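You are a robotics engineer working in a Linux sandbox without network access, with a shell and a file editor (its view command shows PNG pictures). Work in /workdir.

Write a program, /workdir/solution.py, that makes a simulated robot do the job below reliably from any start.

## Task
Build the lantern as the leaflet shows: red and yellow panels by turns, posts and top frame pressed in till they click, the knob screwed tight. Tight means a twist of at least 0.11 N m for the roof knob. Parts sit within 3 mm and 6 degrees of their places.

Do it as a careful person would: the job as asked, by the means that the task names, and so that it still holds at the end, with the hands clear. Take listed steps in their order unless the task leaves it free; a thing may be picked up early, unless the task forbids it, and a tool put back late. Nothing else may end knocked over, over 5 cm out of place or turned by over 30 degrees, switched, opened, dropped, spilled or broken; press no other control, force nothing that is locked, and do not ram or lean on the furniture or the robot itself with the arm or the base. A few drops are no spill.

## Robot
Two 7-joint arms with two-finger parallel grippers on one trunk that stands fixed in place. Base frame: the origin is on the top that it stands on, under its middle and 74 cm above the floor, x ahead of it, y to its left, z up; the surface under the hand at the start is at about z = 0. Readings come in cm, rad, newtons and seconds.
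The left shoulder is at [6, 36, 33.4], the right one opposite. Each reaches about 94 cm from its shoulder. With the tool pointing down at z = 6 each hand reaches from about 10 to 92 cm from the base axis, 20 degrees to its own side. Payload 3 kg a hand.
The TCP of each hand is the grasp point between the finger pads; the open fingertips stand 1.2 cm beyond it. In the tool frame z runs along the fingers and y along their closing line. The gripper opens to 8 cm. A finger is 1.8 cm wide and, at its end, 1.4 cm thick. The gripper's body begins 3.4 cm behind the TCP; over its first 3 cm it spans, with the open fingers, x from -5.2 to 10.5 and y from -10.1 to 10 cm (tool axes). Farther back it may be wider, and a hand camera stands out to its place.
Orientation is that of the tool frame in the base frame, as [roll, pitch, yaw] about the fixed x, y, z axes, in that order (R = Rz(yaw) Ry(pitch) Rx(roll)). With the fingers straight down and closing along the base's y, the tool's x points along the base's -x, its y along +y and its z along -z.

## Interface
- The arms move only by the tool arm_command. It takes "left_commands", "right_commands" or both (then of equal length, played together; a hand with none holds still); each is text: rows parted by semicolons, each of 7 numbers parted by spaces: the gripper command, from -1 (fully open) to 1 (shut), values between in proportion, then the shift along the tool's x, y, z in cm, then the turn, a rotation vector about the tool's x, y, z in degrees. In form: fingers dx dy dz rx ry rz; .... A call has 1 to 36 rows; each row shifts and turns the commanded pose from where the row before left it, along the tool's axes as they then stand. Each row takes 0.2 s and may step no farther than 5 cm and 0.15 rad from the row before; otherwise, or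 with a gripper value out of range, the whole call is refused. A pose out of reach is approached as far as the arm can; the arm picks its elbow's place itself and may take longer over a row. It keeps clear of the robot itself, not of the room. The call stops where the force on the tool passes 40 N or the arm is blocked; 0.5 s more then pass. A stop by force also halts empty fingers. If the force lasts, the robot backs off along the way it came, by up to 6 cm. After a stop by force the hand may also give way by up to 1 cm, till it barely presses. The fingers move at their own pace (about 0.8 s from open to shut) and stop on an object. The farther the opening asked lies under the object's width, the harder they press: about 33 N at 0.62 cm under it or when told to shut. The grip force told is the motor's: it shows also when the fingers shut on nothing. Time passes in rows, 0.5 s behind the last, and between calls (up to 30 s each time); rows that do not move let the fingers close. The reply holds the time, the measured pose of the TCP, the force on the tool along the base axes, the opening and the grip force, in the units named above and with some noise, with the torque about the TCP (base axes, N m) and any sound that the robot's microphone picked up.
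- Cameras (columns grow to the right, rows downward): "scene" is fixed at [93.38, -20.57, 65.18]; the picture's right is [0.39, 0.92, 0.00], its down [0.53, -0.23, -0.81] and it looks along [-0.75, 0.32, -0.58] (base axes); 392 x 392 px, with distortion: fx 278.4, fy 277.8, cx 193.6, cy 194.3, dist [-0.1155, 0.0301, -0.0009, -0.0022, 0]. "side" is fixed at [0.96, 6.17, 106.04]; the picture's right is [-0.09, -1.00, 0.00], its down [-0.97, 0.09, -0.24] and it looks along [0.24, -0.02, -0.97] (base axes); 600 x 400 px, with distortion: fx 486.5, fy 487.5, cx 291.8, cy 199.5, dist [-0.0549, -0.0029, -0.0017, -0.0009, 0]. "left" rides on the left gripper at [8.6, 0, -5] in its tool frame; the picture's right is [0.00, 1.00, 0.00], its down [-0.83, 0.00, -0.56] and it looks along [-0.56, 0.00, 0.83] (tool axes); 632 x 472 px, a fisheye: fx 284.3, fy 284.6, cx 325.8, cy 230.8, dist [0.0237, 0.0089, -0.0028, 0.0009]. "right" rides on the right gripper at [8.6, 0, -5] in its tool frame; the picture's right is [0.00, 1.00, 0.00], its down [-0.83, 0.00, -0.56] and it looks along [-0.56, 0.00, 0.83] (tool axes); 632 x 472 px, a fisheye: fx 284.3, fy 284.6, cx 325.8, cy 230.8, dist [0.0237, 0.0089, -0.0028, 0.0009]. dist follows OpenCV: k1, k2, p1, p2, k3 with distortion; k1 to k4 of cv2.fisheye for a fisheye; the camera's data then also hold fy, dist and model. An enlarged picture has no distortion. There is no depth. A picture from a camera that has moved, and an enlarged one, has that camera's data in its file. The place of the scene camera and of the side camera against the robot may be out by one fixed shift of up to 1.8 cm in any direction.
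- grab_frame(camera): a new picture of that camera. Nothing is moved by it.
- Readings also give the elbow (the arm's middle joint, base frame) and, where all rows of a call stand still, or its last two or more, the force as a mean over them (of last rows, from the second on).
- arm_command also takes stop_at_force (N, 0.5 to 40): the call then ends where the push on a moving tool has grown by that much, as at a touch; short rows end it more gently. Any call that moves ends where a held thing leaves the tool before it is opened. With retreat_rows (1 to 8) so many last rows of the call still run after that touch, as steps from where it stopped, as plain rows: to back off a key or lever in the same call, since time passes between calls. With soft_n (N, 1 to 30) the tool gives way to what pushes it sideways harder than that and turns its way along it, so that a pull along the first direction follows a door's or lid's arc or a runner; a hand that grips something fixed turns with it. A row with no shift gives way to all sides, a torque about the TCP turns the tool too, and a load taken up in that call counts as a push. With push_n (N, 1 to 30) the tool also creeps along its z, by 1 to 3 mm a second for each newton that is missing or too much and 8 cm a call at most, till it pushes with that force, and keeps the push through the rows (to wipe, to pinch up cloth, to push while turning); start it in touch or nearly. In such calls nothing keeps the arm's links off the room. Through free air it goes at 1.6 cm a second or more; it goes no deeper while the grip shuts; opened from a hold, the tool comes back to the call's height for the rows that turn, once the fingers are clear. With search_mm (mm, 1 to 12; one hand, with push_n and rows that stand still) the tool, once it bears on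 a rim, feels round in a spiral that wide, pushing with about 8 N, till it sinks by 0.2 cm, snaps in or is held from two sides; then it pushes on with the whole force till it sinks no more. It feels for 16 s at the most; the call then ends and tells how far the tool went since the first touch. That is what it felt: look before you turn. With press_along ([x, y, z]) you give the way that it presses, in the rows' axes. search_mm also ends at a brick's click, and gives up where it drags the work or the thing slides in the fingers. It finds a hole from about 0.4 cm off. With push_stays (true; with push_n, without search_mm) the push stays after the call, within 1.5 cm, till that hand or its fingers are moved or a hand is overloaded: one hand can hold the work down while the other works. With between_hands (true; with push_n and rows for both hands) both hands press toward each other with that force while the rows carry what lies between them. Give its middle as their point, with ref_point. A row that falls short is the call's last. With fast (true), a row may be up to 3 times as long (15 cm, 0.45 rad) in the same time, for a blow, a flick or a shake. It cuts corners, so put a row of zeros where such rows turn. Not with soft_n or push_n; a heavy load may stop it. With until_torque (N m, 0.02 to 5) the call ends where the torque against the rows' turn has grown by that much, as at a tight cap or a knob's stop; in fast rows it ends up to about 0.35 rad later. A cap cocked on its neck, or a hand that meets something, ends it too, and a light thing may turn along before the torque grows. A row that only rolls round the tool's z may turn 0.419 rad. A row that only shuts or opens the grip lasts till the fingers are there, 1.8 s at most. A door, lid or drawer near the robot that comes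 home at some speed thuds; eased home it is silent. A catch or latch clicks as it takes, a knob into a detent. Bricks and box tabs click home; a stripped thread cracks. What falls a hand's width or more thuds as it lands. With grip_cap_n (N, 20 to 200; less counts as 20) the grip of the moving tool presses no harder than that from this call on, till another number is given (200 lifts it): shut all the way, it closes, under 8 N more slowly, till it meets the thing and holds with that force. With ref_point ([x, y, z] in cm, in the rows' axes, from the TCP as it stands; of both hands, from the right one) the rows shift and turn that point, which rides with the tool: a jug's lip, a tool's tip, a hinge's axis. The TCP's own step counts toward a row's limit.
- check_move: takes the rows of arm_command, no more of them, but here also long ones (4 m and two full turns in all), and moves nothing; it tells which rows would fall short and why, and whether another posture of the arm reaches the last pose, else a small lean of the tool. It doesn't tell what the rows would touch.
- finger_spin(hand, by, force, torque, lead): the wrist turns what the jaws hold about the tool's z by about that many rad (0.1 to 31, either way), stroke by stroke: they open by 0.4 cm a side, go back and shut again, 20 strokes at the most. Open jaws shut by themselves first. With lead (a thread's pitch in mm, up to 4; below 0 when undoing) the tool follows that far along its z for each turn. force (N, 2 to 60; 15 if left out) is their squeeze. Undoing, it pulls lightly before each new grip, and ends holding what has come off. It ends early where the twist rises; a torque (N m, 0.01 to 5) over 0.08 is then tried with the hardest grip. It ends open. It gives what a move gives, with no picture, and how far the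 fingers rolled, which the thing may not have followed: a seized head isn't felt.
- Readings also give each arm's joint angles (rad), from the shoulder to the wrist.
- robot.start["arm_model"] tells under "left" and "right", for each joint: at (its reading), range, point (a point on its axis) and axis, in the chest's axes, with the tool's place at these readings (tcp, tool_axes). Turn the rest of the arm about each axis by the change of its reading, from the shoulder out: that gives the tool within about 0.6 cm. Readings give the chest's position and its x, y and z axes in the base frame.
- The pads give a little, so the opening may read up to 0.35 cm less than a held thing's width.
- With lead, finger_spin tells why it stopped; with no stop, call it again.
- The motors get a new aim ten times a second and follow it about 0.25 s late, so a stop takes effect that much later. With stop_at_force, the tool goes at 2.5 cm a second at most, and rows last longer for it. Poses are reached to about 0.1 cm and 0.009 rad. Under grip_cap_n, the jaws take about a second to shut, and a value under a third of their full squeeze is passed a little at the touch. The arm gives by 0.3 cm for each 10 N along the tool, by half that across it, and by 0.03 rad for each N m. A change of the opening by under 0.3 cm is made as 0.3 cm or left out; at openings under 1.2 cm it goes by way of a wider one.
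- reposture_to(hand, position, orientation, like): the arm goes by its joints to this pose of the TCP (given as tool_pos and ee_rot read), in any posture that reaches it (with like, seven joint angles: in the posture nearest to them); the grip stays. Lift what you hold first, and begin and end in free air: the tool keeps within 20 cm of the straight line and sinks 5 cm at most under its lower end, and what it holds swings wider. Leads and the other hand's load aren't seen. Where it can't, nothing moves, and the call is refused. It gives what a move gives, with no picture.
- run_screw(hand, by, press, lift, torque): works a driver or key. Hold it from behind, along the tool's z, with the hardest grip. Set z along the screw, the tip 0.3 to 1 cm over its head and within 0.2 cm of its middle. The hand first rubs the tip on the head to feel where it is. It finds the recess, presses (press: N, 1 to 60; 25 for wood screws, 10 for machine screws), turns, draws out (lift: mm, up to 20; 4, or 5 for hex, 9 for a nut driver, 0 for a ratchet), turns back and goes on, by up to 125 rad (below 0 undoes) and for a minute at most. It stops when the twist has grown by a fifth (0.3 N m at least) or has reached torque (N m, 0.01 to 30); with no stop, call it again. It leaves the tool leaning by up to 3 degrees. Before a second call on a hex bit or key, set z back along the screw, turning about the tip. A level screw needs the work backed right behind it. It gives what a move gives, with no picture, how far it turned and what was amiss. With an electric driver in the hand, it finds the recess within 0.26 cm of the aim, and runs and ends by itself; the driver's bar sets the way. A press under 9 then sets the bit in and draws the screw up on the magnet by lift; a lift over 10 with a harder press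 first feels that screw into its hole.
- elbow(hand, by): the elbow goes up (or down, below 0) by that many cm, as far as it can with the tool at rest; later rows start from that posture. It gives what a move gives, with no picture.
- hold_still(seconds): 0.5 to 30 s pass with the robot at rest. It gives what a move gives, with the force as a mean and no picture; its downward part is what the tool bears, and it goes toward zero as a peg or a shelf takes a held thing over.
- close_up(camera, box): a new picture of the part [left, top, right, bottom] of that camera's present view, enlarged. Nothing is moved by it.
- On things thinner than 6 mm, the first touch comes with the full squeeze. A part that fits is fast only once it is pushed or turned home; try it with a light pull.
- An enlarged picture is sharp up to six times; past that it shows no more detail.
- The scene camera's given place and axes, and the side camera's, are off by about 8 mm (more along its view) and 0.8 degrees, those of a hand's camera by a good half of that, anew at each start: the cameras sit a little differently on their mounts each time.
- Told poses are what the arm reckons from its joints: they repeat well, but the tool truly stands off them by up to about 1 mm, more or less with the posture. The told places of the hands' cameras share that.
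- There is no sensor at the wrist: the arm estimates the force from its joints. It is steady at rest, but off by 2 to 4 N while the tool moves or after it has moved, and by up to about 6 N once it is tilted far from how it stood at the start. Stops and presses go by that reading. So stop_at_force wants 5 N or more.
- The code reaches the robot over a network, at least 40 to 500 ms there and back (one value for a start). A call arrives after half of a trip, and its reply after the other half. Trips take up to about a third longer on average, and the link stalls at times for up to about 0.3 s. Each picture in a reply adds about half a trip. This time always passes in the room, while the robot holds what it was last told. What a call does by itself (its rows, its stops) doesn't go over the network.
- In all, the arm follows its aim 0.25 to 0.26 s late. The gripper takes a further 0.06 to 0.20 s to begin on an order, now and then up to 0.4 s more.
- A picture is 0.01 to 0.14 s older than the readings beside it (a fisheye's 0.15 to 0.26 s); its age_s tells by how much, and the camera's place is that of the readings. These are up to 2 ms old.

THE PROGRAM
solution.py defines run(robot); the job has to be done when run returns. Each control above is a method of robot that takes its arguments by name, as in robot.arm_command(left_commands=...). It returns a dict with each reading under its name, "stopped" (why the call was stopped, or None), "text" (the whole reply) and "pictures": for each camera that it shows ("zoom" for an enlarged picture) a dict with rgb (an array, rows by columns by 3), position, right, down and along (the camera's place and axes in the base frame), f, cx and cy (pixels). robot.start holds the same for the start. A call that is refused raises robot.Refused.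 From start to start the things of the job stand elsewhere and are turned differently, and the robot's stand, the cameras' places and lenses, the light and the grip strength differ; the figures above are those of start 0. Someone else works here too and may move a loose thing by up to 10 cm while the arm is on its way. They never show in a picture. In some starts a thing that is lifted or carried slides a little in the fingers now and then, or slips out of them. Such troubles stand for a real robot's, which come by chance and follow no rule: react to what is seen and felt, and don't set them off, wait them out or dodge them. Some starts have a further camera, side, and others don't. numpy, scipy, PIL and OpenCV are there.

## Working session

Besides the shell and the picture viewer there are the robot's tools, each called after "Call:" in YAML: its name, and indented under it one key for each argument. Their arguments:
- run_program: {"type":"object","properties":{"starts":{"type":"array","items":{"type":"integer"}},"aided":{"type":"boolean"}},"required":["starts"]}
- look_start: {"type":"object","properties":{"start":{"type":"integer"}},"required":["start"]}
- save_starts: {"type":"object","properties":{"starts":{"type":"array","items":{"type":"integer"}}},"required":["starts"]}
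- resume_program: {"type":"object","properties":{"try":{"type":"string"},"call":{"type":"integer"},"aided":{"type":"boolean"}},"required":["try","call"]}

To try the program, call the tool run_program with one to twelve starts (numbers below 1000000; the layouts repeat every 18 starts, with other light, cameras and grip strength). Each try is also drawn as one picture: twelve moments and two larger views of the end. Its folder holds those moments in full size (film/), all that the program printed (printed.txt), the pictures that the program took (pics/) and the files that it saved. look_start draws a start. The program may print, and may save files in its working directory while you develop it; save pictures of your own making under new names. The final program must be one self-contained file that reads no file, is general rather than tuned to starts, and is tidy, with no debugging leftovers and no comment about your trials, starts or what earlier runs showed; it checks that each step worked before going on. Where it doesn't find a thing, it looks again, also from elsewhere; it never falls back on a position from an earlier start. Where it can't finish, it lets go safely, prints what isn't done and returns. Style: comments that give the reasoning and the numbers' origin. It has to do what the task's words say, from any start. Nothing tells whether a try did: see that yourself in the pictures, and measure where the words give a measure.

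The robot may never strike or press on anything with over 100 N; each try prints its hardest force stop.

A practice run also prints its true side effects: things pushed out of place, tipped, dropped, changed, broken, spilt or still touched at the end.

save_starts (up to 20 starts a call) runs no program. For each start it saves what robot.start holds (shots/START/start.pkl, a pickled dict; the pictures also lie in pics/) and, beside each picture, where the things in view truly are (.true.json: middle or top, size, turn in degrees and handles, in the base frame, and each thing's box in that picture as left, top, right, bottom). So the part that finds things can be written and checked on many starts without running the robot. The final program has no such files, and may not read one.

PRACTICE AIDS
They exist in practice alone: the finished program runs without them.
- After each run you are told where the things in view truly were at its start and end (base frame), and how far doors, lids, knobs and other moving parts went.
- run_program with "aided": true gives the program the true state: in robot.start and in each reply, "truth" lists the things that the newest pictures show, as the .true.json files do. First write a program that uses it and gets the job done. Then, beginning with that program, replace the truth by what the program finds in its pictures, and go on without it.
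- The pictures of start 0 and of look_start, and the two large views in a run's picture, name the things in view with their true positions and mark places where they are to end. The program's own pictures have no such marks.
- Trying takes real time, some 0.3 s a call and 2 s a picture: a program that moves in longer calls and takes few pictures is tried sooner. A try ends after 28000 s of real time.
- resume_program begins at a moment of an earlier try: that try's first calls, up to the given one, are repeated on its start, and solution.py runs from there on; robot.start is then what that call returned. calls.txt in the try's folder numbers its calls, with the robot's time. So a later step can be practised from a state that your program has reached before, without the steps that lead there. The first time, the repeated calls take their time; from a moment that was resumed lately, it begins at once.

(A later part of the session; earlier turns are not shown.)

```bash
cd /workdir && cat src/4_finding.py
```

```text
# ------------------------------------------------------------------------------------------------
# Finding things by their colours
# ------------------------------------------------------------------------------------------------

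SEEN = 0.3          # colour score; true finds reach 0.35 to 0.9


def chroma(rgb):
    """Log ratios of red and blue to green, which light and shade leave alone."""
    return np.log(rgb[..., ::2] / rgb[..., 1:2])


def table_chroma(views):
    """The bare table's colour, against which a camera's colour cast is taken out. It is the
    commonest colour in front of the robot, at the table's height."""
    spots, found = lattice(np.arange(5, 60, 2), np.arange(-60, 61, 2), [0]), []
    for view in views:
        pixels = view.project(spots)
        found.append(chroma(sample(view.rgb, pixels[None])[0][view.usable(pixels)]))
    found = np.vstack(found)
    peers = [(length(found - colour) < 0.04).sum() * (colour[0] > colour[1]) for colour in found[::5]]
    typical = found[::5][np.argmax(peers)]
    return np.median(found[length(found - typical) < 0.08], axis=0)


def colour_maps(view, table):
    """For each colour a picture that runs from -1 (surely not) over 1 (it) to 2 (vividly it). The
    limits lie halfway between the measured colours of the parts, relative to the table's."""
    red, blue = np.moveaxis(chroma(view.rgb) - table.astype(np.float32), -1, 0)
    cool = blue - red
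    maps = {"blue": (cool - 0.42) / 0.12,
            "red": (red - 0.45) / 0.12,
            "brown": (0.13 - np.hypot(red - 0.25, blue + 0.16)) / 0.06,
            "gold": np.minimum(-blue - 0.33, 0.55 - red) / 0.1,
            "amber": (-blue - 0.14) / 0.08,
            "straw": (0.11 - np.hypot(red - 0.06, blue + 0.18)) / 0.05,
            "pale": np.minimum((cool - 0.05) / 0.04, (0.4 - cool) / 0.1)}
    rows, columns = np.indices(red.shape)
    usable = view.usable(np.dstack([columns, rows])) & ~covered(view, view.blockers)
    return {name: np.clip(value, -1, 2) * usable for name, value in maps.items()}


def covered(view, spheres):
    """The part of the picture that the spheres cover."""
    mask = np.zeros(view.rgb.shape[:2], np.uint8)
    rays = spheres[:, :3] - view.eye
    near = (unit(rays) @ view.pose[:3, 2] > 0.1) & (length(rays) > spheres[:, 3])
    radii = view.picture["f"] * (spheres[:, 3] + 0.4) / length(rays)
    for pixel, radius in zip(view.project(spheres[near, :3]), radii[near]):
        cv2.circle(mask, (int(pixel[0]), int(pixel[1])), int(1.1 * radius) + 1, 1, -1)
    return mask > 0


def around(point, radius=13):
    """The area in which a thing is sought first: it may have been moved by 10 cm."""
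    return [(middle - radius, middle + radius) for middle in point[:2]]


class Search:
    """Scores poses of one kind against the colours in some views.

    Where a known thing covers the picture nothing speaks against a pose, since the thing may hide
    it. Only a vivid colour speaks for it there, and none that the thing has itself."""

    def __init__(self, kind, views, known):
        self.kind, self.marks, self.layers = kind, kind.marks, []
        for view in views:
            maps = {colour: np.minimum(view.colours[colour], 1) for colour, _, _ in kind.marks}
            pieces = [(other, covered(view, moved_balls(pose, other.spheres)))
                      for thing in known if thing.kind is not TRAY for other, pose in thing.pieces]
            for colour, image in maps.items():
                for other, mask in sorted(pieces, key=lambda piece: colour in piece[0].colours):
                    image[mask] = np.maximum(view.colours[colour][mask] - 1, 0) * (colour not in other.colours)
            self.layers.append((view, maps))

    def agreements(self, poses):
        """For each group of marks, how well the views bear it out at each pose: from -1 to 1."""
        trusts = [np.minimum(1, 40 / length(poses[:, :3, 3] - view.eye)) ** 2 * self.kind.facing(poses, view.eye)
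                  for view, _ in self.layers]
        for colour, sign, points in self.marks:
            marks, total, weight = apply(poses, points), 0, 0.1
            for (view, maps), trust in zip(self.layers, trusts):
                value = sample(maps[colour], view.project(marks))
                total = total + trust * sign * value.mean(1)
                weight = weight + trust * (0.25 + 0.75 * (value != 0).mean(1))
            yield total / weight

    def scores(self, poses):
        """About 1 for a pose that all views confirm; 0 or less where there is nothing."""
        groups = list(self.agreements(poses.astype(np.float32)))
        # Bare table meets every "should not", so the worst group of marks counts for half.
        return (np.min(groups, axis=0) + np.mean(groups, axis=0)) / 2

    def refine(self, poses, sigma, rounds=7, brood=500):
        """The best pose near the given ones, by a random search that narrows, and its score."""
        for k in range(rounds):
            parents = poses[RANDOM.integers(len(poses), size=brood)]
            steps = RANDOM.normal(size=(brood, 6)) * sigma * 0.7 ** k
            children = parents.copy()
            children[:, :3, :3] = Rotation.from_rotvec(steps[:, 3:]).as_matrix() @ parents[:, :3, :3]
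            children[:, :3, 3] += steps[:, :3] + (parents - children)[:, :3, :3] @ self.kind.middle
            poses = np.vstack([poses, children])
            scores = self.scores(poses)
            poses = poses[np.argsort(-scores)[:10]]
        return poses[0], scores.max()

    def seeds(self, spots, rests, yaws=None):
        """For each rest pose in each direction: the 20 best of all spots for it, and their scores."""
        for rest in rests:
            period = self.kind.period if abs(rest[2, 2]) > 0.9 else 360
            centred = shift(*-apply(rest, self.kind.middle[None])[0, :2]) @ rest
            for yaw in yaws or np.arange(0, max(period, 1), 15):
                poses = np.repeat([turn("z", yaw) @ centred], len(spots), 0)
                poses[:, :3, 3] += spots
                scores = self.scores(poses)
                top = np.argsort(-scores)[:20]
                yield poses[top], scores[top]

    def best(self, spots, rests, yaws=None):
        poses, scores = map(np.concatenate, zip(*self.seeds(spots, rests, yaws)))
        size = np.ptp(self.kind.spheres[:, :2], axis=0).max()
        return self.refine(poses[np.argsort(-scores)[:20]], spread(0.4 + 0.03 * size, 0, 0, 8))


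def patch_near(view, image, point, radius):
    """Pixels along the border of the main patches of a colour round a point, and their area in cm2."""
    scale, centre = view.picture["f"] / length(point - view.eye), view.project(point)
    mask = cv2.morphologyEx((image > 0.2).astype(np.uint8), cv2.MORPH_OPEN, np.ones((3, 3)))
    borders = [border[:, 0] for border in cv2.findContours(mask, cv2.RETR_EXTERNAL, cv2.CHAIN_APPROX_NONE)[0]]
    areas = np.array([cv2.contourArea(border) / scale ** 2 * (length(border.mean(0) - centre) < radius * scale)
                      for border in borders] + [0])
    main = np.flatnonzero(areas > max(0.15, 0.2 * areas.max()))
    if not len(main):
        return None, 0
    border = np.vstack([borders[k] for k in main])
    return border[np.linspace(0, len(border) - 1, 24).astype(int)], areas[main].sum()


class CloseSearch(Search):
    """A search for a part whose place is roughly known, but which may lie anyhow.

    From some sides the marks beside a small part lie in front of it. So these are left out, and a
    pose has to account for the part's whole patch of colour instead."""

    def __init__(self, thing, views, table):
        kind = thing.kind
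        super().__init__(kind, views, [other for other in table.things if other is not thing])
        self.table, self.guess = table, apply(thing.pose, kind.marks[0][2]).mean(0)
        radius = 2 + 0.6 * np.ptp(kind.marks[0][2], axis=0).max()
        patches = [(view, *patch_near(view, maps[kind.marks[0][0]], self.guess, radius)) for view, maps in self.layers]
        largest = max(area for _, _, area in patches)
        self.borders = [(view, border) for view, border, area in patches if area > 0.15 * largest and kind.small]
        if self.borders:
            self.marks = kind.marks[:1]

    def agreements(self, poses):
        yield from super().agreements(poses)
        centres, misses = apply(poses, self.kind.spheres[:, :3]), []
        for view, border in self.borders:
            apart = cdist(view.project(centres).reshape(-1, 2), border).reshape(len(poses), -1, len(border))
            apart *= (length(centres - view.eye) / view.picture["f"])[..., None]
            misses.append(np.clip((apart - self.kind.spheres[:, 3:]).min(1), 0, 1.5).mean(1))
        if misses:
            yield 1 - 3 * np.mean(misses, axis=0)

    def askew(self, anchor):
        """The best poses that differ from one another, however turned: a part may lean on another thing."""
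        poses = np.tile(np.eye(4), (3000, 1, 1))
        poses[:, :3, :3] = Rotation.random(len(poses), random_state=RANDOM).as_matrix()
        poses[:, :3, 3] = anchor - apply(poses, self.marks[0][2]).mean(1)
        poses = poses[np.argsort(-self.scores(poses))]
        for _ in range(4):
            yield self.refine(poses[:1], spread(0.6, 0.6, 10, 10), 9, 200)
            alike = poses[:, :3, 2] @ poses[0, :3, 2] > 0.9
            poses = poses[~(alike & (np.abs(poses[:, :3, 1] @ poses[0, :3, 1]) > (0.9 if self.kind.period else -1)))]

    def candidates(self):
        """Likely poses, the best first, each with how far it may be off. Lying level counts for more."""
        # The anchor is the point in space that shows in the middle of the patches.
        anchor = least_squares(lambda point: np.concatenate(
            [point - self.guess] + [view.project(point) - border.mean(0) for view, border in self.borders]), self.guess).x
        seeds = list(self.seeds(self.table.spots(*around(anchor, 3.5), 0.5), self.kind.rests))
        top = max(scores[0] for _, scores in seeds)
        found = [(*self.refine(poses, spread(0.3, 0, 0, 4), 4, 100), spread(0.3, 0.08, 0.7, 5))
                 for poses, scores in seeds if scores[0] > top - 0.3]
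        found += [(pose, score - 0.1, spread(0.4, 0.4, 5, 5)) for pose, score in self.askew(anchor)]
        found.sort(key=lambda entry: -entry[1])
        return [(pose, sigma) for pose, score, sigma in found[:30] if score > found[0][1] - 0.2]


class Blot(Kind):
    """Just a bit of a kind's colour, at any height: that shows however the part has come to lie."""
    spheres = balls(np.zeros((1, 3)), 0.3)
    rests = [shift(0, 0, height) for height in (1, 2.5, 4, 6, 9, 13)]

    def __init__(self, kind):
        self.marks = [(kind.marks[0][0], 1, circle(0.25, 0, 3))]


class Thing:
    def __init__(self, kind, pose, known=False):
        self.kind, self.pose = kind, pose
        self.known = known          # its pose is known well enough to choose a grip
        self.set_down = 0           # how often it has been set down for a new grip
        self.failed = []            # the arms and tool poses with which it went wrong

    @property
    def spheres(self):
        return moved_balls(self.pose, self.kind.spheres)

    @property
    def pieces(self):
        """The kinds and poses of the parts that it is made of."""
        return [(kind, self.pose @ seat) for kind, seat in getattr(self.kind, "parts", [(self.kind, STANDING)])]

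    @property
    def middle(self):
        return self.spheres[:, :3].mean(0)

    def fell_at(self, point):
        """Guesses that it lies under the point."""
        self.pose = self.kind.rests[:2][-1]
        self.pose = shift(*(point - self.middle)[:2]) @ self.pose

    def found_at(self, pose):
        """Of the upright poses that look alike, it takes the one that is turned the least."""
        if self.kind.period and pose[2, 2] > 0.9:
            turned = heading(pose[:3, 0]) - heading(self.pose[:3, 0])
            pose = pose @ turn("z", wrapped(turned, self.kind.period) - turned)
        self.pose = pose


class Table:
    """What is known to stand on the table."""
    AREA = (-8, 70), (-64, 64)      # as far as the arms can work

    def __init__(self):
        self.things, self.lantern = [], None
        self.stands = {POST: [], RED: [], YELLOW: []}     # the trays' sockets and slots
        self.racks = NO_BALLS                             # their walls, which are 1.6 cm high

    def of(self, kind):
        return [thing for thing in self.things if thing.kind is kind]

    def spheres(self, *without):
        return np.vstack([NO_BALLS] + [thing.spheres for thing in self.things if thing not in without])

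    def floor(self, points):
        """The height of the top under each point: the base, a tray's floor or the table."""
        heights = np.zeros(len(points))
        for tray in self.of(TRAY):
            heights[np.all(np.abs(apply(inverse(tray.pose), points)[:, :2]) < TRAY.half, 1)] = TRAY.floor
        if self.lantern in self.things:
            heights[length(points[:, :2] - self.lantern.pose[:2, 3]) < 6.8] = BASE.top
        return heights

    def spots(self, xs, ys, step):
        points = lattice(np.arange(*xs, step), np.arange(*ys, step), [0])
        return points + self.floor(points)[:, None] * UP

    def search(self, kind, views, *without):
        return Search(kind, views, [thing for thing in self.things if thing not in without])

    def find(self, kind, views, area=AREA, rests=None, yaws=None, without=()):
        """The likeliest pose of a thing of this kind, and its score."""
        step = np.clip(np.ptp(kind.marks[0][2], axis=0).max() / 7, 0.5 if kind is CANDLE else 0.9, 2.5)
        spots = self.spots(*area, step) * [1, 1, not isinstance(kind, (Tray, Lantern))]
        return self.search(kind, views, *without).best(spots, rests or kind.rests, yaws)

    def seek(self, thing, views, area):
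        """Moves the thing's pose to where it shows best; returns whether it shows well enough."""
        pose, score = self.find(thing.kind, views, area, without=[thing])
        note("seek", thing.kind.name, describe(pose), score)  #DEV
        if thing.kind.small and score < 0.45:
            blot, strength = self.find(Blot(thing.kind), views, area, without=[thing])
            note("  blot", describe(blot), strength)  #DEV
            if strength > 0.55:
                marks = apply(pose, thing.kind.marks[0][2])
                pose, score = shift(*(blot[:3, 3] - marks.mean(0))) @ pose, strength
        if score > SEEN:
            thing.found_at(pose)
        return score > SEEN

    def read_racks(self, views):
        """Each tray has a row of six places, 4.2 cm apart, along one of its long sides."""
        def rows(offset):
            return [np.array([tray.pose @ shift(4.2 * (k - 2.5), side * offset, TRAY.floor) @ turn("z", 90)
                              for k in range(6)]) for tray in self.of(TRAY) for side in (-1, 1)]

        search = self.search(POST, views)
        sockets = max(rows(10.75), key=lambda row: search.scores(row).sum())
        self.things += [Thing(POST, pose, known=True) for pose in sockets]
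        searches = self.search(RED, views), self.search(YELLOW, views)
        slots = max(rows(9.75), key=lambda row: np.maximum(*(s.scores(row) for s in searches)).sum())
        # Only a panel's top shows past its neighbours, and only where it is seen from the side.
        votes, tops = np.zeros(6), apply(slots, lattice([-1.4, -0.7, 0.7, 1.4], [0], [8.5, 9.2, 9.9]))
        for view in views:
            sight = tops.mean(1) - view.eye
            facing = np.abs(unit(sight) @ slots[0][:3, 1]) * (40 / length(sight)) ** 2
            redness = np.minimum(view.colours["red"], 1) - np.minimum(view.colours["straw"], 1)
            votes += facing * sample(redness, view.project(tops)).mean(1)
        self.things += [Thing(RED if vote > np.median(votes) else YELLOW, pose, known=True)
                        for pose, vote in zip(slots, votes)]
        self.racks = balls(np.vstack([*apply(sockets, UP[None]), *apply(slots, lattice(range(-2, 3), [0], [1]))]), 0.7)
        slots = list(slots)
        self.stands = {POST: list(sockets), RED: slots, YELLOW: slots}

    def is_stand(self, kind, pose):
        """Whether a part with this pose stands in a socket or slot of a tray."""
        return pose[2, 2] > 0.97 and any(length(stand[:3, 3] - pose[:3, 3]) < 1.2 for stand in self.stands.get(kind, ()))

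    def racked(self, thing):
        return self.is_stand(thing.kind, thing.pose)

    def remember_stand(self, thing):
        """A part measured in its rack shows exactly where that socket or slot is."""
        stands = self.stands[thing.kind]
        mouth = apply(thing.pose, 1.5 * UP[None])[0]
        nearest = np.argmin([length(stand[:3, 3] - mouth) for stand in stands])
        stands[nearest] = shift(*mouth[:2], thing.pose[2, 3]) @ turn("z", heading(thing.pose[:3, 0]))
```

```bash
cd /workdir && cat src/5_arm.py
```

```text
# ------------------------------------------------------------------------------------------------
# The hand's shape, and the arms
# ------------------------------------------------------------------------------------------------

OPEN = 8.0
SHOULDER_HEIGHT = 33.4
# The robot's fixed parts: the two arm pedestals with their shoulders, and the mast with its foot
# and bracket.
PEDESTALS = np.vstack([balls(lattice([6], [-36, 36], np.arange(3, 36, 4)), 8.0), balls(lattice([1], [-36, 36], [3, 8]), 8.0),
                       balls(lattice([6], [-36, 36], [SHOULDER_HEIGHT - 2]), 12.1)])
MAST = np.vstack([balls(lattice([0], [0], [2, 3]), 5.6), balls(lattice([0], [0], [7]), 3.5),
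                  balls(lattice(np.arange(-9, 3, 1.5), [-1.5, 1.5], [10]), 2.0),
                  balls(np.linspace([-2.4, 0, 12], [-9.3, 1.3, 60], 25), 3.0)])


def downward(yaw, pitch=0.0):
    """Fingers down and camera toward -x, then pitched so that the camera rises, then yawed."""
    return turn("z", yaw) @ turn("y", 180 + pitch)


def hand_boxes(width):
    """The hand as boxes in the tool frame: rows of middle and half size."""
    inner = width / 2
    spans = [(-1.7, 1.7, -10.2, 10.2, -5.0, -3.4), (-2.3, 2.3, -10.2, 10.2, -10.3, -5.0),      # palm
             (-5.2, -2.3, -1.7, 1.7, -8.5, -4.5), (2.3, 7.5, -1.5, 1.5, -10.3, -6.5),          # bracket
             (7.5, 11.0, -1.5, 1.5, -8.5, -4.4), (-4.4, 4.4, -4.4, 4.4, -18.0, -10.3)]         # camera, flange
    for near, far, low, high in ((0.0, 1.4, -0.9, 1.2), (0.1, 2.0, -2.0, -0.9), (0.3, 2.6, -3.4, -2.0)):
        spans += [(-0.9, 0.9, inner + near, inner + far, low, high),
                  (-0.9, 0.9, -inner - far, -inner - near, low, high)]
    spans = np.array(spans, np.float32)
    return (spans[:, ::2] + spans[:, 1::2]) / 2, (spans[:, 1::2] - spans[:, ::2]) / 2


def finger_spheres(width):
    return np.array([[x, side * (width / 2 + out), z, 0.7] for side in (-1, 1) for x in (-0.35, 0.35)
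                     for out, z in ((0.7, 0.6), (0.7, -0.3), (1.2, -1.2), (1.7, -2.1), (1.9, -3.0))])


def hand_gaps(tools, width, spheres):
    """For each tool pose the least distance from the hand to the spheres; at most 10."""
    gaps = np.full(len(tools), 10.0)
    for k in range(0, len(tools), 50):
        batch = tools[k:k + 50]
        near = spheres[(length(spheres[:, None, :3] - batch[:, :3, 3]).min(1) < 22 + spheres[:, 3])]
        if len(near):
            local = apply(inverse(batch), near[:, :3]).astype(np.float32)
            for middle, half in zip(*hand_boxes(width)):
                outside = np.maximum(np.abs(local - middle) - half, 0)
                gaps[k:k + 50] = np.minimum(gaps[k:k + 50], (np.sqrt(np.einsum("ijk,ijk->ij", outside, outside))
                                                             - near[:, 3]).min(1))
    return gaps


def pedestal_room(tools):
    """How much nearer to its pedestals the robot would let the hand come. check_move shows that it
    keeps the palm 14.5 cm from their axes, and the camera 12.7 cm."""
    points = apply(tools, np.array([[0, -6, -5.1], [0, 0, -5.1], [0, 6, -5.1], [8.6, 0, -7.1]]))
    distances = np.hypot(points[..., 0] - 6, np.abs(points[..., 1]) - 36)
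    return (np.where(points[..., 2] < 50, distances, 30) - [14.5, 14.5, 14.5, 12.7]).min(1)


def lowest(tools, width):
    """The height of the hand's lowest point."""
    middles, halves = hand_boxes(width)
    return (apply(tools, middles)[..., 2] - np.abs(tools[:, 2, :3]) @ halves.T).min(1)


def sphere_gap(these, those):
    if not len(these) or not len(those):
        return np.inf
    return (cdist(these[:, :3], those[:, :3]) - these[:, 3:] - those[:, 3]).min()


def raised(pose, height):
    return shift(0, 0, height) @ pose


def backed(tool, distance):
    """The tool pose drawn back, halfway between straight up and along its fingers."""
    return shift(*distance * unit(UP - tool[:3, 2])) @ tool


def rows_through(poses, fingers):
    """The command rows that lead through the poses."""
    steps = [step_between(np.eye(4), inverse(a) @ b) for a, b in zip(poses, poses[1:])]
    return [" ".join(f"{v:.4f}" for v in (fingers, *step[:3], *np.degrees(step[3:]))) for step in steps]


class Link:
    """The line to the robot. It keeps the newest readings and counts the clicks heard."""

    def __init__(self, robot):
        self.robot, self.readings, self.clicks = robot, dict(robot.start), 0

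    def call(self, control, **arguments):
        reply = getattr(self.robot, control)(**arguments)
        self.readings.update(reply)
        self.count = getattr(self, "count", 0) + 1  #DEV
        if control != "check_move" and (reply["stopped"] or "heard" in reply["text"] or "reach" in reply["text"]): note("   !", self.count, control, [r[:110] for r in reply["text"].splitlines() if r.startswith(("stopped", "heard")) or "reach" in r])  #DEV
        self.clicks += any(row.startswith("heard") and ("snap" in row or "click" in row)
                           for row in reply["text"].splitlines())
        return reply


class Arm:
    # Ranges (rad) of the joints that limit this job: shoulder lift, elbow, wrist pitch and roll.
    LIFT, ELBOW, PITCH, ROLL = 1.728, (0.105, 3.037), (-0.576, 3.124), (-3.648, 2.077)

    def __init__(self, link, name):
        self.link, self.name = link, name
        self.side = 1 if name == "left" else -1
        self.shoulder = np.array([6.0, 36.0 * self.side, SHOULDER_HEIGHT])
        self.fingers = -1.0
        self.way_back = []      # the poses by which it came into a tight place, last first
        self.mount, self.table = np.zeros(6), None
        self.lens = View(link.robot.start["pictures"][name], self.mount)
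        self.camera = inverse(self.pose) @ self.lens.told

    def reading(self, name):
        return np.array(self.link.readings[f"{self.name}_{name}"], float)

    @property
    def pose(self):
        pose = shift(*self.reading("tool_pos"))
        pose[:3, :3] = Rotation.from_euler("xyz", self.reading("ee_rot")).as_matrix()
        return pose

    @property
    def width(self):
        return float(self.reading("gripper_width"))

    @property
    def shut(self):
        return self.fingers == 1

    # ---- kinematics; the link lengths are those of robot.start["arm_model"]

    @property
    def spheres(self):
        """The arm as it stands, from the shoulder to the palm."""
        flange = self.pose @ shift(0, 0, -20.7)
        wrist = flange @ turn("z", self.side * np.degrees(self.reading("joint angles")[6])) @ shift(8.8)
        bones = [self.shoulder, self.reading("elbow"), wrist[:3, 3], flange[:3, 3], apply(self.pose, -12 * UP[None])[0]]
        palm = apply(self.pose, np.vstack([lattice([0], [-8, -4, 0, 4, 8], [-6.5]), [[9, 0, -6.5], [0, 0, -2]]]))
        return np.vstack([balls(np.linspace(a, b, 6), 6.0) for a, b in zip(bones, bones[1:])] + [balls(palm, 3.0)])

    def postures(self, tools):
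        """The easiest posture for each tool pose: its strain (infinite if there is none), the
        wrist's roll, and points along the wrist and forearm. With the roll given, the other joints
        follow in closed form, so all rolls are tried."""
        rolls = np.linspace(*self.ROLL, 67)[1:-1]
        wrists = tools[:, None] @ np.array([shift(0, 0, -20.7) @ turn("z", self.side * np.degrees(roll)) @ shift(8.8)
                                            for roll in rolls])
        axes, centres = wrists[..., :3, :3], wrists[..., :3, 3]
        x, y, z = np.einsum("nkij,nki->jnk", axes, self.shoulder - centres)
        upper, fore = np.hypot(8.25, 31.6), np.hypot(8.25, 38.4)
        with np.errstate(invalid="ignore"):
            elbow = (np.arctan(8.25 / 31.6) + np.arctan(8.25 / 38.4)
                     + np.arccos((x * x + y * y + z * z - upper ** 2 - fore ** 2) / (2 * upper * fore)))
            out = 8.25 * (1 - np.cos(elbow)) + 31.6 * np.sin(elbow)
            back = -8.25 * np.sin(elbow) - 31.6 * np.cos(elbow) - 38.4
            twist = -np.arcsin(y / out)
        pitch = (np.arctan2(out * np.cos(twist), back) - np.arctan2(x, z) + 1.5) % (2 * np.pi) - 1.5
        across = 8.25 * np.cos(twist)
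        local = np.stack([across * np.cos(pitch) + 38.4 * np.sin(pitch), -8.25 * np.sin(twist),
                          across * np.sin(pitch) - 38.4 * np.cos(pitch)], -1)
        elbows = centres + np.einsum("nkij,nkj->nki", axes, local)
        rise = (elbows[..., 2] - SHOULDER_HEIGHT) / upper
        spare = np.minimum.reduce([self.ELBOW[1] - elbow, elbow - 0.6, pitch - self.PITCH[0], self.PITCH[1] - pitch,
                                   np.broadcast_to(np.minimum(rolls - self.ROLL[0], self.ROLL[1] - rolls), x.shape),
                                   rise + 0.1])
        strain = 3 * np.clip(1 - spare / 0.4, 0, 1) ** 2 + 0.4 * twist ** 2 + 0.6 * (1 - rise)
        strain = np.where(spare > 0, strain, np.inf)
        best = np.arange(len(tools)), np.argmin(strain, 1)
        wrist, flange = centres[best], apply(tools, -20.7 * UP[None])[:, 0]
        links = [flange, (flange + wrist) / 2] + [wrist + part * (elbows[best] - wrist) for part in (0, 0.15, 0.3, 0.5)]
        return strain[best], rolls[best[1]], np.nan_to_num(np.stack(links, 1))

    def attitude(self, pose, roll):
        """The pose as position, lean and yaw. The yaw counts on past a half turn as the wrist's roll
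        does, so that going straight between two attitudes never crosses the roll's end stop."""
        axis = np.cross(-UP, pose[:3, 2])
        lean = unit(axis) * np.radians(angle_between(-UP, pose[:3, 2]))
        yaw = heading(Rotation.from_rotvec(-lean).apply(-pose[:3, 0]))
        expected = heading(pose[:3, 3] - self.shoulder) + self.side * np.degrees(roll)
        return np.r_[pose[:3, 3], lean, expected + wrapped(yaw - expected)]

    def swing(self, start, goal, roll=None):
        """Poses from start to goal, turning the way round that the wrist allows."""
        rolls = self.postures(np.array([start, goal]))[1]
        first, last = self.attitude(start, rolls[0] if roll is None else roll), self.attitude(goal, rolls[1])
        steps = 1 + int(max(abs(last[6] - first[6]) / 40, np.degrees(length(last[3:6] - first[3:6])) / 25))
        return [nudged(downward(key[6]), key[:6]) for key in np.linspace(first, last, steps + 1)[1:]]

    # ---- moving

    def reaches(self, path):
        """Asks the robot, whose own reckoning of its joints and its body has the last word."""
        try:
            rows = ";".join(rows_through([self.pose, *path], self.fingers))
            return "fall short" not in self.link.call("check_move", **{f"{self.name}_commands": rows})["text"]
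        except self.link.robot.Refused:
            return False

    def follow(self, path, **options):
        """Goes through the poses; returns why it ended early, or None. The rows start from the
        measured pose, so each move also takes out the error that the one before left."""
        rows = rows_through(subdivided([self.pose, *path], 4.5, 7.5), self.fingers)
        for k in range(0, len(rows), 36):
            reply = self.link.call("arm_command", **{f"{self.name}_commands": ";".join(rows[k:k + 36])}, **options)
            if reply["stopped"] or "out of reach" in reply["text"]:
                return reply["stopped"] or "out of reach"
        return None

    def roll_room(self):
        """How far the wrist can still roll clockwise, in degrees, keeping 40 from its end stop."""
        roll = self.reading("joint angles")[6]
        return np.degrees(roll - self.ROLL[0] if self.side > 0 else self.ROLL[1] - roll) - 40

    def roll(self, degrees):
        """A pure roll may take rows three times as long as other turns."""
        count = 1 + int(abs(degrees) / 22)
        rows = [f"{self.fingers:.4f} 0 0 0 0 0 {degrees / count:.4f}"] * count
        self.link.call("arm_command", **{f"{self.name}_commands": ";".join(rows)})

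    def is_at(self, pose):
        error = step_between(self.pose, pose)
        return length(error[:3]) < 1.5 and length(error[3:]) < 0.1

    def settle(self, pose, within=0.035):
        """Joint friction leaves a move up to 0.1 cm aside. That repeats when the hand comes down
        the same way again, so it can be taken out, and stays out as the hand goes on down."""
        for _ in range(4):
            error = step_between(self.pose, pose)
            note("    settle", error)  #DEV
            if length(error[:2]) < within and length(error[3:]) < 0.006:
                break
            self.follow([raised(pose, 1.0), pose])

    @property
    def twisted(self):
        """Passing near its own shoulder, the arm swings its elbow out sideways and leaves it there."""
        return abs(self.reading("joint angles")[2]) > 0.6

    def reposture(self, pose):
        """Goes to the pose by the joints, ending with the elbow up. The hand has to be high in free air."""
        facing = -self.side * np.radians(heading(pose[:3, 3] - self.shoulder))
        like = [facing, 0.0, 0.0, 2.3, 0.0, 1.0, self.postures(pose[None])[1][0]]
        try:
            self.link.call("reposture_to", hand=self.name, position=[float(v) for v in pose[:3, 3]],
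                           orientation=[float(v) for v in Rotation.from_matrix(pose[:3, :3]).as_euler("xyz")],
                           like=[float(v) for v in like])
        except self.link.robot.Refused as refusal:
            print(f"The {self.name} arm keeps its posture: {refusal}")

    def rest(self):
        """A picture is up to 0.26 s older than its readings, so the arm must have come to rest."""
        self.link.call("hold_still", seconds=0.5)

    def set_width(self, width):
        self.fingers = 1 - width / 4
        self.follow([self.pose])

    # ---- looking

    def picture(self, reply, name, blockers):
        view = View(reply["pictures"][name], self.mount)
        self.link.pictures = getattr(self.link, "pictures", 0) + 1; view.number, view.truth, view.tool = self.link.pictures, reply.get("truth"), self.pose  #DEV
        view.blockers = np.vstack([moved_balls(self.pose, finger_spheres(self.width)), blockers])
        view.palm = (self.pose @ turn("y", -68))[:3, 0]     # it begins 70 degrees from the fingers' direction
        return view

    def glance(self, blockers=NO_BALLS):
        return self.picture(self.link.call("grab_frame", camera=self.name), self.name, blockers)

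    def zoom(self, points, blockers=NO_BALLS):
        """An enlarged picture that holds the points. It shows at most 50 px to the cm, as the
        models are true only to about 0.03 cm, and at most the sixfold size (a box of 105 px)."""
        local = apply(inverse(self.pose @ self.camera @ nudged(np.eye(4), self.mount)), points)
        pixels, size = self.lens.pixels(local), np.array(self.lens.rgb.shape[1::-1])
        low, high = np.clip(pixels.min(0), 0, size), np.clip(pixels.max(0), 0, size)
        finest = size[0] / 2 * self.lens.picture["f"] / length(local.mean(0)) / 50
        half = np.clip(max((high - low).max() / 2 + 15, finest), 53, 190)
        middle = np.clip((low + high) / 2, half, size - half)
        box = [int(v) for v in (*(middle - half), *(middle + half))]
        return self.picture(self.link.call("close_up", camera=self.name, box=box), "zoom", blockers)
```

```bash
cd /workdir && cat src/6_planner.py
```

```text
# ------------------------------------------------------------------------------------------------
# Choosing arms, grips and routes
# ------------------------------------------------------------------------------------------------

class Unfinished(Exception):
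    """The job can't go on."""


class Setback(Exception):
    """A step went wrong, and is to be tried again after a new look."""


# One way to move a part: the arm, the tool's pose at the pick, the part's pose in the tool frame,
# the part's width and the jaws' opening, the part's pose at the goal, and its seat on the base
# (None if it is only set down).
Way = namedtuple("Way", "arm tool hold width opening goal seat")

LOOK_DISTANCE = 7.0     # a part is measured from this far before its grip
FINGER_ROOM = 0.6       # beside the part, for each open finger
CRUISE = 26.0           # at this height a held post passes over the standing ones, and the fingers over the knob


def in_the_open(pose):
    """Whether the hand is clear of the pedestals however it turns."""
    return pose[0, 3] > 28 or abs(pose[1, 3]) > 62


def crowding(gap, least, ample):
    """A cost that is 0 with an ample gap, rises to 3 at the least allowed, and is infinite below."""
    return np.where(gap < least, np.inf, 3 * np.clip((ample - gap) / (ample - least), 0, 1) ** 2)


def squared(pose):
    """A lying round part's pose, spun about its own axis till its y is level."""
    if abs(pose[2, 2]) > 0.9:
        return pose
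    level = unit(np.cross(UP, pose[:3, 2]))
    out = pose.copy()
    out[:3, :2] = np.c_[np.cross(level, pose[:3, 2]), level]
    return out


class Planner:
    def __init__(self, arms, table):
        self.arms, self.table = arms, table
        self.busy = set(arms)       # the arms that aren't parked

    def obstacles(self, *without):
        """Things that have been seen only from afar may stand 0.5 cm off."""
        return np.vstack([MAST, self.table.racks] + [thing.spheres + [0, 0, 0, 0.5 * (not thing.known)]
                                                     for thing in self.table.things if thing not in without])

    def costs(self, arm, tools, width, obstacles):
        """How awkward each tool pose is; infinite where it can't be taken."""
        costs = np.full(len(tools), np.inf)
        keep = np.flatnonzero((tools[:, 2, 2] < 0.1)
                              & (lowest(tools, width) > self.table.floor(tools[:, :3, 3]) - 0.03))
        if not len(keep):
            return costs
        strain, _, links = arm.postures(tools[keep])
        # The robot keeps its wrists about 18 cm from its pedestals' axes.
        clear = cdist(links[:, :3].reshape(-1, 3), PEDESTALS[:, :3]).reshape(len(keep), -1).min(1)
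        strain += 3 * np.clip((23 - clear) / 6, 0, 1.6) ** 2
        strain += crowding(pedestal_room(tools[keep]), -0.2, 2.5) + crowding(hand_gaps(tools[keep], width, PEDESTALS), 0.3, 1.5)
        strain += 0.04 * np.maximum(0, length(tools[keep, :2, 3] - arm.shoulder[:2]) - 45)
        keep, links, strain = (values[np.isfinite(strain)] for values in (keep, links, strain))
        if not len(keep):
            return costs
        tall = obstacles[obstacles[:, 2] > 4]
        room = (cdist(links.reshape(-1, 3), tall[:, :3]) - tall[:, 3]).min(1).reshape(len(keep), -1)
        room = np.minimum(room, links[..., 2] - 1.5).min(1) - 6.0       # the links' radius
        lean = np.arccos(np.clip(-tools[keep, 2, 2], -1, 1))
        costs[keep] = (strain + 1.0 * lean ** 2 + 1.0 * lean + crowding(room, 0.0, 5.0)
                       + crowding(hand_gaps(tools[keep], width, obstacles), 0.15, 1.3))
        return costs

    # ---- routes. A load is a (thing, way) pair, or None for an empty hand.

    def room_along(self, poses, load):
        """The least gap on a path for the hand and for its load."""
        poses = subdivided(poses, 3, 10)
        thing, way = load or (None, None)
        obstacles = np.vstack([self.obstacles(thing), PEDESTALS])
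        gaps = [hand_gaps(poses, way.width if load else OPEN, obstacles).min(), pedestal_room(poses).min() + 2]
        if load:
            gaps += [sphere_gap(moved_balls(pose @ way.hold, thing.kind.spheres), obstacles) for pose in poses]
        return min(gaps)

    def ways_out(self, arm, pose, height, load=None):
        """Paths from the pose up and out into the open, where the hand is free to turn; the
        roomiest first. Beside a pedestal the hand may have to rise only a little, or to back off
        along its fingers, so as to pass under the shoulder."""
        paths = []
        for rise, back in ((height, 0), (11, 0), (3, 9), (7, 0), (3, 4), (0, 4), (0, 0))[:5 if load else 7]:
            lifted = raised(pose, np.clip(height - pose[2, 3], 0, rise))
            clear = lifted @ shift(0, 0, -back)
            x, y, z = clear[:3, 3]
            outside = clear.copy()
            outside[:3, 3] = np.clip(x, 32, 52), arm.side * np.clip(arm.side * y, -18, 66), max(z, height)
            paths.append([lifted, clear, outside] if back else [lifted, outside])
            if in_the_open(pose) or height < CRUISE:
                return paths
        rooms = np.array([min(3.0, self.room_along(path, load)) for path in paths])
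        return [paths[k] for k in np.argsort(-rooms, kind="stable")[:4] if rooms[k] > min(0.8, rooms.max() - 0.1)]

    def routes(self, arm, start, goal, load=None):
        """Yields routes at the least height that keeps clear of everything on the way across."""
        roll = arm.reading("joint angles")[6] if np.allclose(start, arm.pose) else None

        def through(out, back):
            return [*out, *arm.swing(out[-1], back[-1], roll), *back[-2::-1], goal]

        if load:
            # It is carried low where there is room, so that it doesn't fall far if it slips out.
            thing, way = load
            hang = max(end[2, 3] - apply(end @ way.hold, thing.kind.spheres[:, :3])[:, 2].min() for end in (start, goal))
            for height in (height for height in (hang + 6.5, hang + 11.5) if height < CRUISE):
                path = through(*(self.ways_out(arm, end, height, load)[0] for end in (start, goal)))
                if self.room_along(path[:-1], load) > 1.5 and np.isfinite(
                        self.costs(arm, subdivided(path[:-1], 6, 20), way.width, self.obstacles(thing))).all():
                    yield path
                    break
        for height in (CRUISE, 32, 40):
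            outs, backs = (self.ways_out(arm, end, height, load) for end in (start, goal))
            if self.room_along([outs[0][-1], *arm.swing(outs[0][-1], backs[0][-1], roll)], load) > 2.0:
                break
        for out, back in itertools.islice(itertools.product(outs, backs), 8):
            yield through(out, back)

    def route(self, arm, goal, load=None):
        """The first route from where the arm stands that the robot confirms, or None."""
        return next((path for path in self.routes(arm, arm.pose, goal, load) if arm.reaches(path)), None)

    def withdraw(self, arm, height=CRUISE, load=None):
        """Takes the hand up into the open; if no other way is free, then back the way it came."""
        outs = self.ways_out(arm, arm.pose, height, load)
        out = next((out for out in outs if arm.reaches(out)), None)
        if out is None and arm.way_back and length(arm.way_back[0][:3, 3] - arm.pose[:3, 3]) < 10:
            out = arm.way_back
        arm.follow(out or outs[0])

    def untwist(self, arm, load=None):
        """Brings a wandered elbow back up. That swings the hand, so it is done high over the table."""
        self.withdraw(arm, 40, load)
        if arm.pose[2, 3] > 37:
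            pose = arm.pose if load else downward(heading(arm.pose[:3, 3] - arm.shoulder))
            pose[:3, 3] = 42, arm.pose[1, 3], 40
            arm.reposture(pose)
        note("UNTWIST", arm.name, describe(arm.pose), arm.reading("joint angles"))  #DEV

    def park(self, arm):
        """Swings the arm out to its own side, where it leaves the whole table to the other."""
        place = shift(14, 76 * arm.side, 38) @ downward(80 * arm.side)
        self.withdraw(arm, 38)
        if arm.pose[2, 3] > 35:
            arm.reposture(place)
        if not arm.is_at(place):
            self.travel(arm, place)
        self.busy.remove(arm)

    def use(self, arm):
        """Parks the other arm, and draws this one out of a tight place. Arms with a load stay."""
        for other in self.arms:
            if other is not arm and other in self.busy and not other.shut:
                self.park(other)
        if arm in self.busy and not arm.shut:
            if not in_the_open(arm.pose):
                self.withdraw(arm)
            if arm.twisted:
                note("twisted", arm.reading("joint angles"))  #DEV
                self.untwist(arm)

    def travel(self, arm, goal, load=None):
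        path = self.route(arm, goal, load)
        stopped = arm.follow(path) if path else "out of reach"
        if stopped == "out of reach":
            note("REPOSTURE", arm.link.readings["text"][:200])  #DEV
            self.untwist(arm, load)
            path = self.route(arm, goal, load)
            stopped = arm.follow(path) if path else stopped
        note("travel", arm.name, describe(goal), step_between(arm.pose, goal), stopped, "via z%.0f" % max(p[2, 3] for p in path or [goal]))  #DEV
        if stopped or not arm.is_at(goal):
            raise Setback(f"the {arm.name} arm didn't get through")
        outside = [k for k, pose in enumerate(path) if in_the_open(pose)]
        arm.way_back = [] if in_the_open(goal) else path[max(outside, default=0):][::-1]

    def go(self, arm, goal):
        self.use(arm)
        self.busy.add(arm)
        self.travel(arm, goal)

    def aside(self, arm, tool, step, held=None):
        """The tool pose moved by the level part of the step or by its opposite, whichever is easier."""
        sides = np.array([shift(*way * length(step) * unit(step * [1, 1, 0])) @ tool for way in (-1, 1)])
        costs = self.costs(arm, sides, OPEN, self.obstacles(held))
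        return sides[np.argmin(np.minimum(costs, 50) + 0.02 * length(sides[:, :3, 3] - arm.shoulder))]

    def overlooking(self, arm, tool, rise):
        """A leaning hand's camera looks past what lies under it. So that hand rises, to lift its
        load over the posts, and stands back till the lantern is well within its picture."""
        for back in range(0, 21, 3):
            pose = shift(*(rise * (back > 0) * UP - back * unit(tool[:3, 2] * [1, 1, 0]))) @ tool
            x, _, z = (inverse(pose) @ self.table.lantern.pose)[:3, 3] - arm.camera[:3, 3]
            if tool[2, 2] < -0.9 or 3 < np.degrees(np.arctan2(-x, z)) < 55:
                break
        return pose

    def first_reachable(self, options):
        """Goes to the cheapest of (cost, arm, tool pose) that the robot can reach; returns the arm."""
        for cost, arm, tool in sorted(options, key=lambda option: option[0])[:12]:
            self.use(arm)
            if np.isfinite(cost) and self.route(arm, tool):
                self.go(arm, tool)
                return arm
        raise Setback("no place to look from")

    def go_and_see(self, thing, earlier=(), holder=None):
        """Brings a hand camera to where it sees the thing freely, from another side than the earlier
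        views, and returns its arm. If one arm holds the thing, the other looks from its own side."""
        sight = unit(np.array([-0.35, 0.0, 1.0]))       # in the tool frame; it passes the fingers
        near = (24 if holder else 16) + np.ptp(thing.spheres[:, :3], axis=0).max()
        tools = np.array([downward(yaw, pitch) for yaw in range(0, 360, 30) for pitch in (-15, 0, 20, 45, 65)] * 2)
        distances = np.repeat([near, near + 10], len(tools) // 2)
        eyes = thing.middle - distances[:, None] * (tools[:, :3, :3] @ sight)
        tools[:, :3, 3] = eyes - tools[:, :3, :3] @ self.arms[0].camera[:3, 3]
        obstacles = np.vstack([self.obstacles(), holder.spheres if holder else NO_BALLS])
        blockers = np.vstack([self.obstacles(thing), PEDESTALS, holder.spheres if holder else NO_BALLS])
        blockers = blockers[length(blockers[:, :3] - thing.middle) < near + 20]
        costs = 12 * np.array([hidden(eye, thing.spheres[:, :3], blockers).mean() for eye in eyes])
        costs += 0.1 * (distances - near) + 10 * (1 - thing.kind.facing(thing.pose, eyes))
        costs += crowding(hand_gaps(tools, OPEN, obstacles), 2.5, 5.0)
        for view in earlier:
            costs += [0.15 * max(0, 40 - angle_between(eye - thing.middle, view.eye - thing.middle)) for eye in eyes]
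        if holder:
            costs[holder.side * (thing.middle[1] - tools[:, 1, 3]) < 12] = np.inf
        options = []
        for arm in (arm for arm in self.arms if arm is not holder):
            total = costs + self.costs(arm, tools, OPEN, obstacles) + (arm not in self.busy)
            options += [(cost, arm, tool) for cost, tool in zip(total, tools)]
        return self.first_reachable(options)

    # ---- grips and goals

    def picks(self, thing, *without):
        """Ways to take the thing, with their costs; they have no goal yet."""
        kind, obstacles = thing.kind, self.obstacles(thing, *without)
        pose = thing.pose if kind.period else squared(thing.pose)
        # A light part that lies free turns into line as the jaws close, so they may come askew.
        slews = (0, -15, 15, -30, 30) if kind in (KNOB, POST) and abs(pose[2, 2]) < 0.3 else (0,)
        found = []
        for grip, slew in itertools.product(kind.grips, slews):
            opening = min(OPEN, max(1.4, grip.width + 2 * FINGER_ROOM + 0.06 * abs(slew)))
            turned = shift(*thing.middle) @ turn("z", slew) @ shift(*-thing.middle) @ pose
            tilts = np.arange(-180, 180, 10 if in_the_open(pose) else 5)
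            tools = np.array([turned @ turn("z", spin) @ grip.frame @ downward(0, tilt)
                              for tilt in tilts for spin in grip.spins])
            # A low part is taken as deep as the top under it lets the fingertips go; a flat one
            # with the fingertips on that top.
            floor = self.table.floor(tools[:, :3, 3])
            lift = np.maximum(0, floor + np.where(tools[:, 2, 3] < floor + 0.4, 0.0, 0.15) - lowest(tools, opening))
            tools[:, 2, 3] += lift
            fits = np.flatnonzero((lift < 1.4) & (np.abs(tools[:, 2, 1]) < 0.35) & (tools[:, 2, 2] < 0.1))
            fits = fits[hand_gaps(tools[fits], opening, thing.spheres) > 0.1]
            if not len(fits):
                continue
            gaps = [hand_gaps(np.array([backed(tool, distance) for tool in tools[fits]]), opening, obstacles)
                    for distance in (2.0, 4.5, LOOK_DISTANCE)]
            on_the_way = crowding(np.min(gaps, axis=0), 0.15, 0.6)
            for arm in self.arms:
                costs = np.full(len(tools), np.inf)
                costs[fits] = self.costs(arm, tools[fits], opening, obstacles) + on_the_way
                costs += grip.cost + 5 * lift + 5 * np.abs(tools[:, 2, 1]) + abs(slew) / 12 + 0.3 * (arm not in self.busy)
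                for row in np.arange(len(tools)).reshape(len(tilts), -1):
                    found += [(costs[k], Way(arm, tools[k], inverse(tools[k]) @ turned, grip.width, opening, None, None))
                              for k in row[np.argsort(costs[row])[:4]] if np.isfinite(costs[k])]
        return found

    def goals(self, thing, seats):
        """Where the thing may go, as (cost, pose, seat). Setting it down for a new grip costs extra."""
        kind, base = thing.kind, self.table.lantern.pose
        goals = [(0.0, base @ seat, seat) for seat in seats]
        extra = 6.0 + 6 * thing.set_down
        if kind in self.table.stands:
            others = self.table.spheres()
            stands = [stand for stand in self.table.stands[kind]
                      if sphere_gap(moved_balls(stand, kind.spheres), others) > 0.3]
            # Those farthest from the robot leave the most grips open.
            goals += [(extra + 0.7 * k, stand, None) for k, stand in enumerate(sorted(stands, key=lambda s: -s[0, 3]))]
        for spot in self.free_spots(thing) if kind not in (FRAME, ROOF) else ():
            # Setting it down is of use only if that brings it to another place or into another rest.
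            elsewhere, rise = length((spot - thing.middle)[:2]) > 10, thing.pose[2, 2]
            if kind not in self.table.stands and (elsewhere or rise < 0.9):
                # The knob stands up by itself from 20 degrees; it would tip only from 33.
                goals += [(extra + lean / 10, shift(*spot) @ shift(0, 0, 0.86 * np.sin(np.radians(lean))) @ turn("z", yaw)
                           @ turn("y", lean), None) for lean in ((0, 10, 20) if kind is KNOB else (0,))
                          for yaw in (range(0, 360, 30) if lean else (0,))]
            # What is upside down has to lie first. Anything else is laid down only as a last resort.
            if rise < -0.5 or elsewhere and (rise < 0.5 or kind in self.table.stands):
                goals += [(extra + (6 if rise < -0.5 else 12 + 8 * rise), shift(*spot) @ turn("z", yaw) @ rest, None)
                          for yaw in range(0, 360, 30) for rest in kind.rests[1:]]
        return goals

    def free_spots(self, thing):
        """The roomiest flat spot before each arm, not so near that its elbow would have to fold."""
        spots = self.table.spots((28, 47), (-54, 55), 3)
        spots = spots[length(np.abs(spots[:, :2]) - self.arms[0].shoulder[:2]) > 30]
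        obstacles = self.obstacles(thing)
        room = (cdist(spots[:, :2], obstacles[:, :2]) - obstacles[:, 3])
        merit = np.minimum(room.min(1), 9) + 0.3 * np.minimum(room[:, obstacles[:, 2] > 3].min(1), 20)
        merit -= 0.05 * length(np.abs(spots[:, :2]) - (40, 25))
        return [spots[np.argmax(np.where(side * spots[:, 1] > 0, merit, -np.inf))] for side in (-1, 1)]

    def places(self, thing, way, goals):
        """The way completed by each of its best goals, with their costs."""
        kind, options = thing.kind, []
        spins = np.array([turn("z", spin) for spin in range(0, 360, kind.period or 15)])
        for cost, pose, seat in goals:
            # The jaws have to open level, or one of them would shove the part.
            level = np.abs((pose @ spins @ inverse(way.hold))[:, 2, 1]) < 0.2
            options += [(cost, pose @ spin, None if seat is None else seat @ spin) for spin in spins[level]]
        if not options:
            return []
        poses = np.array([pose for _, pose, _ in options])
        tools = poses @ inverse(way.hold)
        # The fingertips have to stay above the top. A part that is laid down may fall the last bit.
        lift = np.maximum(0, 0.1 + self.table.floor(tools[:, :3, 3]) - lowest(tools, way.width))
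        poses[:, 2, 3] += lift
        costs = self.costs(way.arm, poses @ inverse(way.hold), max(1.4, way.width + 2 * FINGER_ROOM), self.obstacles(thing))
        costs += [cost for cost, _, _ in options] + np.where(lift > 1.1 * (poses[:, 2, 2] < 0.5), np.inf, 3 * lift)
        final = np.array([seat is not None for _, _, seat in options])
        if kind is KNOB:
            # It is screwed on by turning about the tool's axis.
            costs[final & (tools[:, 2, 2] > -0.996)] = np.inf
        best = [k for group in (final, ~final) for k in np.flatnonzero(group)[np.argsort(costs[group])[:4]]]
        return [(costs[k], way._replace(goal=poses[k], seat=options[k][2])) for k in best if np.isfinite(costs[k])]

    def approach(self, way):
        """A path to the way's pick that the robot confirms, or None."""
        self.use(way.arm)
        paths = (path + [way.tool] for path in self.routes(way.arm, way.arm.pose, backed(way.tool, LOOK_DISTANCE)))
        return next((path for path in paths if way.arm.reaches(path)), None)

    def delivers(self, thing, way, approach):
        """Whether the robot can go on from the end of the approach to the way's goal."""
        paths = self.routes(way.arm, approach[-1], way.goal @ inverse(way.hold), (thing, way))
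        return any(way.arm.reaches(approach + path) for path in paths)

    def choose(self, thing, seats):
        """The cheapest way to move the thing that the robot confirms, or None. Goals are worked out
        only for the picks that come to the front of the queue."""
        goals, order = self.goals(thing, seats), itertools.count()
        queue = [(cost, next(order), 0, way) for cost, way in self.picks(thing)]
        heapq.heapify(queue)
        refused = []        # tool poses that the robot can't reach; those like them are put off
        while queue and len(refused) < 40:
            cost, _, delay, way = heapq.heappop(queue)
            arm, ends = way.arm, [way.tool] + ([] if way.goal is None else [way.goal @ inverse(way.hold)])
            apart = [length(step_between(end, pose) * [0.1, 0.1, 0.1, 1, 1, 1])
                     for other, pose in refused + 3 * thing.failed if other is arm for end in ends]
            doubt = 0.7 * sum(gap < 0.45 for gap in apart)
            if min(apart, default=1) < 1e-6:
                continue
            if doubt > delay:
                heapq.heappush(queue, (cost + doubt - delay, next(order), doubt, way))
            elif way.goal is None:
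                for extra, whole in self.places(thing, way, goals):
                    heapq.heappush(queue, (cost + extra, next(order), delay, whole))
            else:
                approach = self.approach(way)
                if approach and self.delivers(thing, way, approach):
                    note("WAY", round(cost, 1), arm.name, describe(way.tool), "->", describe(ends[1]), way.seat is not None, way.width)  #DEV
                    return way
                note(" way?", round(cost, 1), arm.name, describe(way.tool), "->", describe(ends[1]), bool(approach), arm.link.readings["text"][:170])  #DEV
                refused.append((arm, ends[bool(approach)]))
        return None

    def in_the_way(self, thing):
        """A small part that has to move before the thing can, or None."""
        others = [other for other in self.table.things if other is not thing and other.kind.small]
        if thing.kind in self.table.stands and not self.table.racked(thing):
            # A hand that leans far can stand it up only at the rack's far end.
            end = max(self.table.stands[thing.kind], key=lambda stand: stand[0, 3])
            for other in others:
                if length(other.pose[:3, 3] - end[:3, 3]) < 1.2:
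                    return other
        options = []
        for cost, way in sorted(self.picks(thing, *others), key=lambda option: option[0])[:80]:
            path = np.array([backed(way.tool, distance) for distance in (0, 3.5, LOOK_DISTANCE)])
            blocking = [other for other in others if hand_gaps(path, way.opening, other.spheres).min() < 0.7]
            if blocking:
                options.append((cost + 5 * len(blocking), way, blocking))
        for _, way, blocking in sorted(options, key=lambda option: option[0])[:20]:
            if self.approach(way):
                return min(blocking, key=lambda other: length(other.middle - thing.middle))
        return None

    def still_fits(self, thing, way):
        """Whether the hand has room at the goal with the hold as it has turned out."""
        tool = way.goal @ inverse(way.hold)
        return np.isfinite(self.costs(way.arm, tool[None], way.width + 0.4, self.obstacles(thing))[0])

    def choose_again(self, thing, way, seats):
        """A new goal for a thing that has shifted in the fingers."""
        for _, whole in sorted(self.places(thing, way, self.goals(thing, seats)), key=lambda option: option[0]):
            if self.delivers(thing, whole, [way.arm.pose]):
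                return whole
        return None
```

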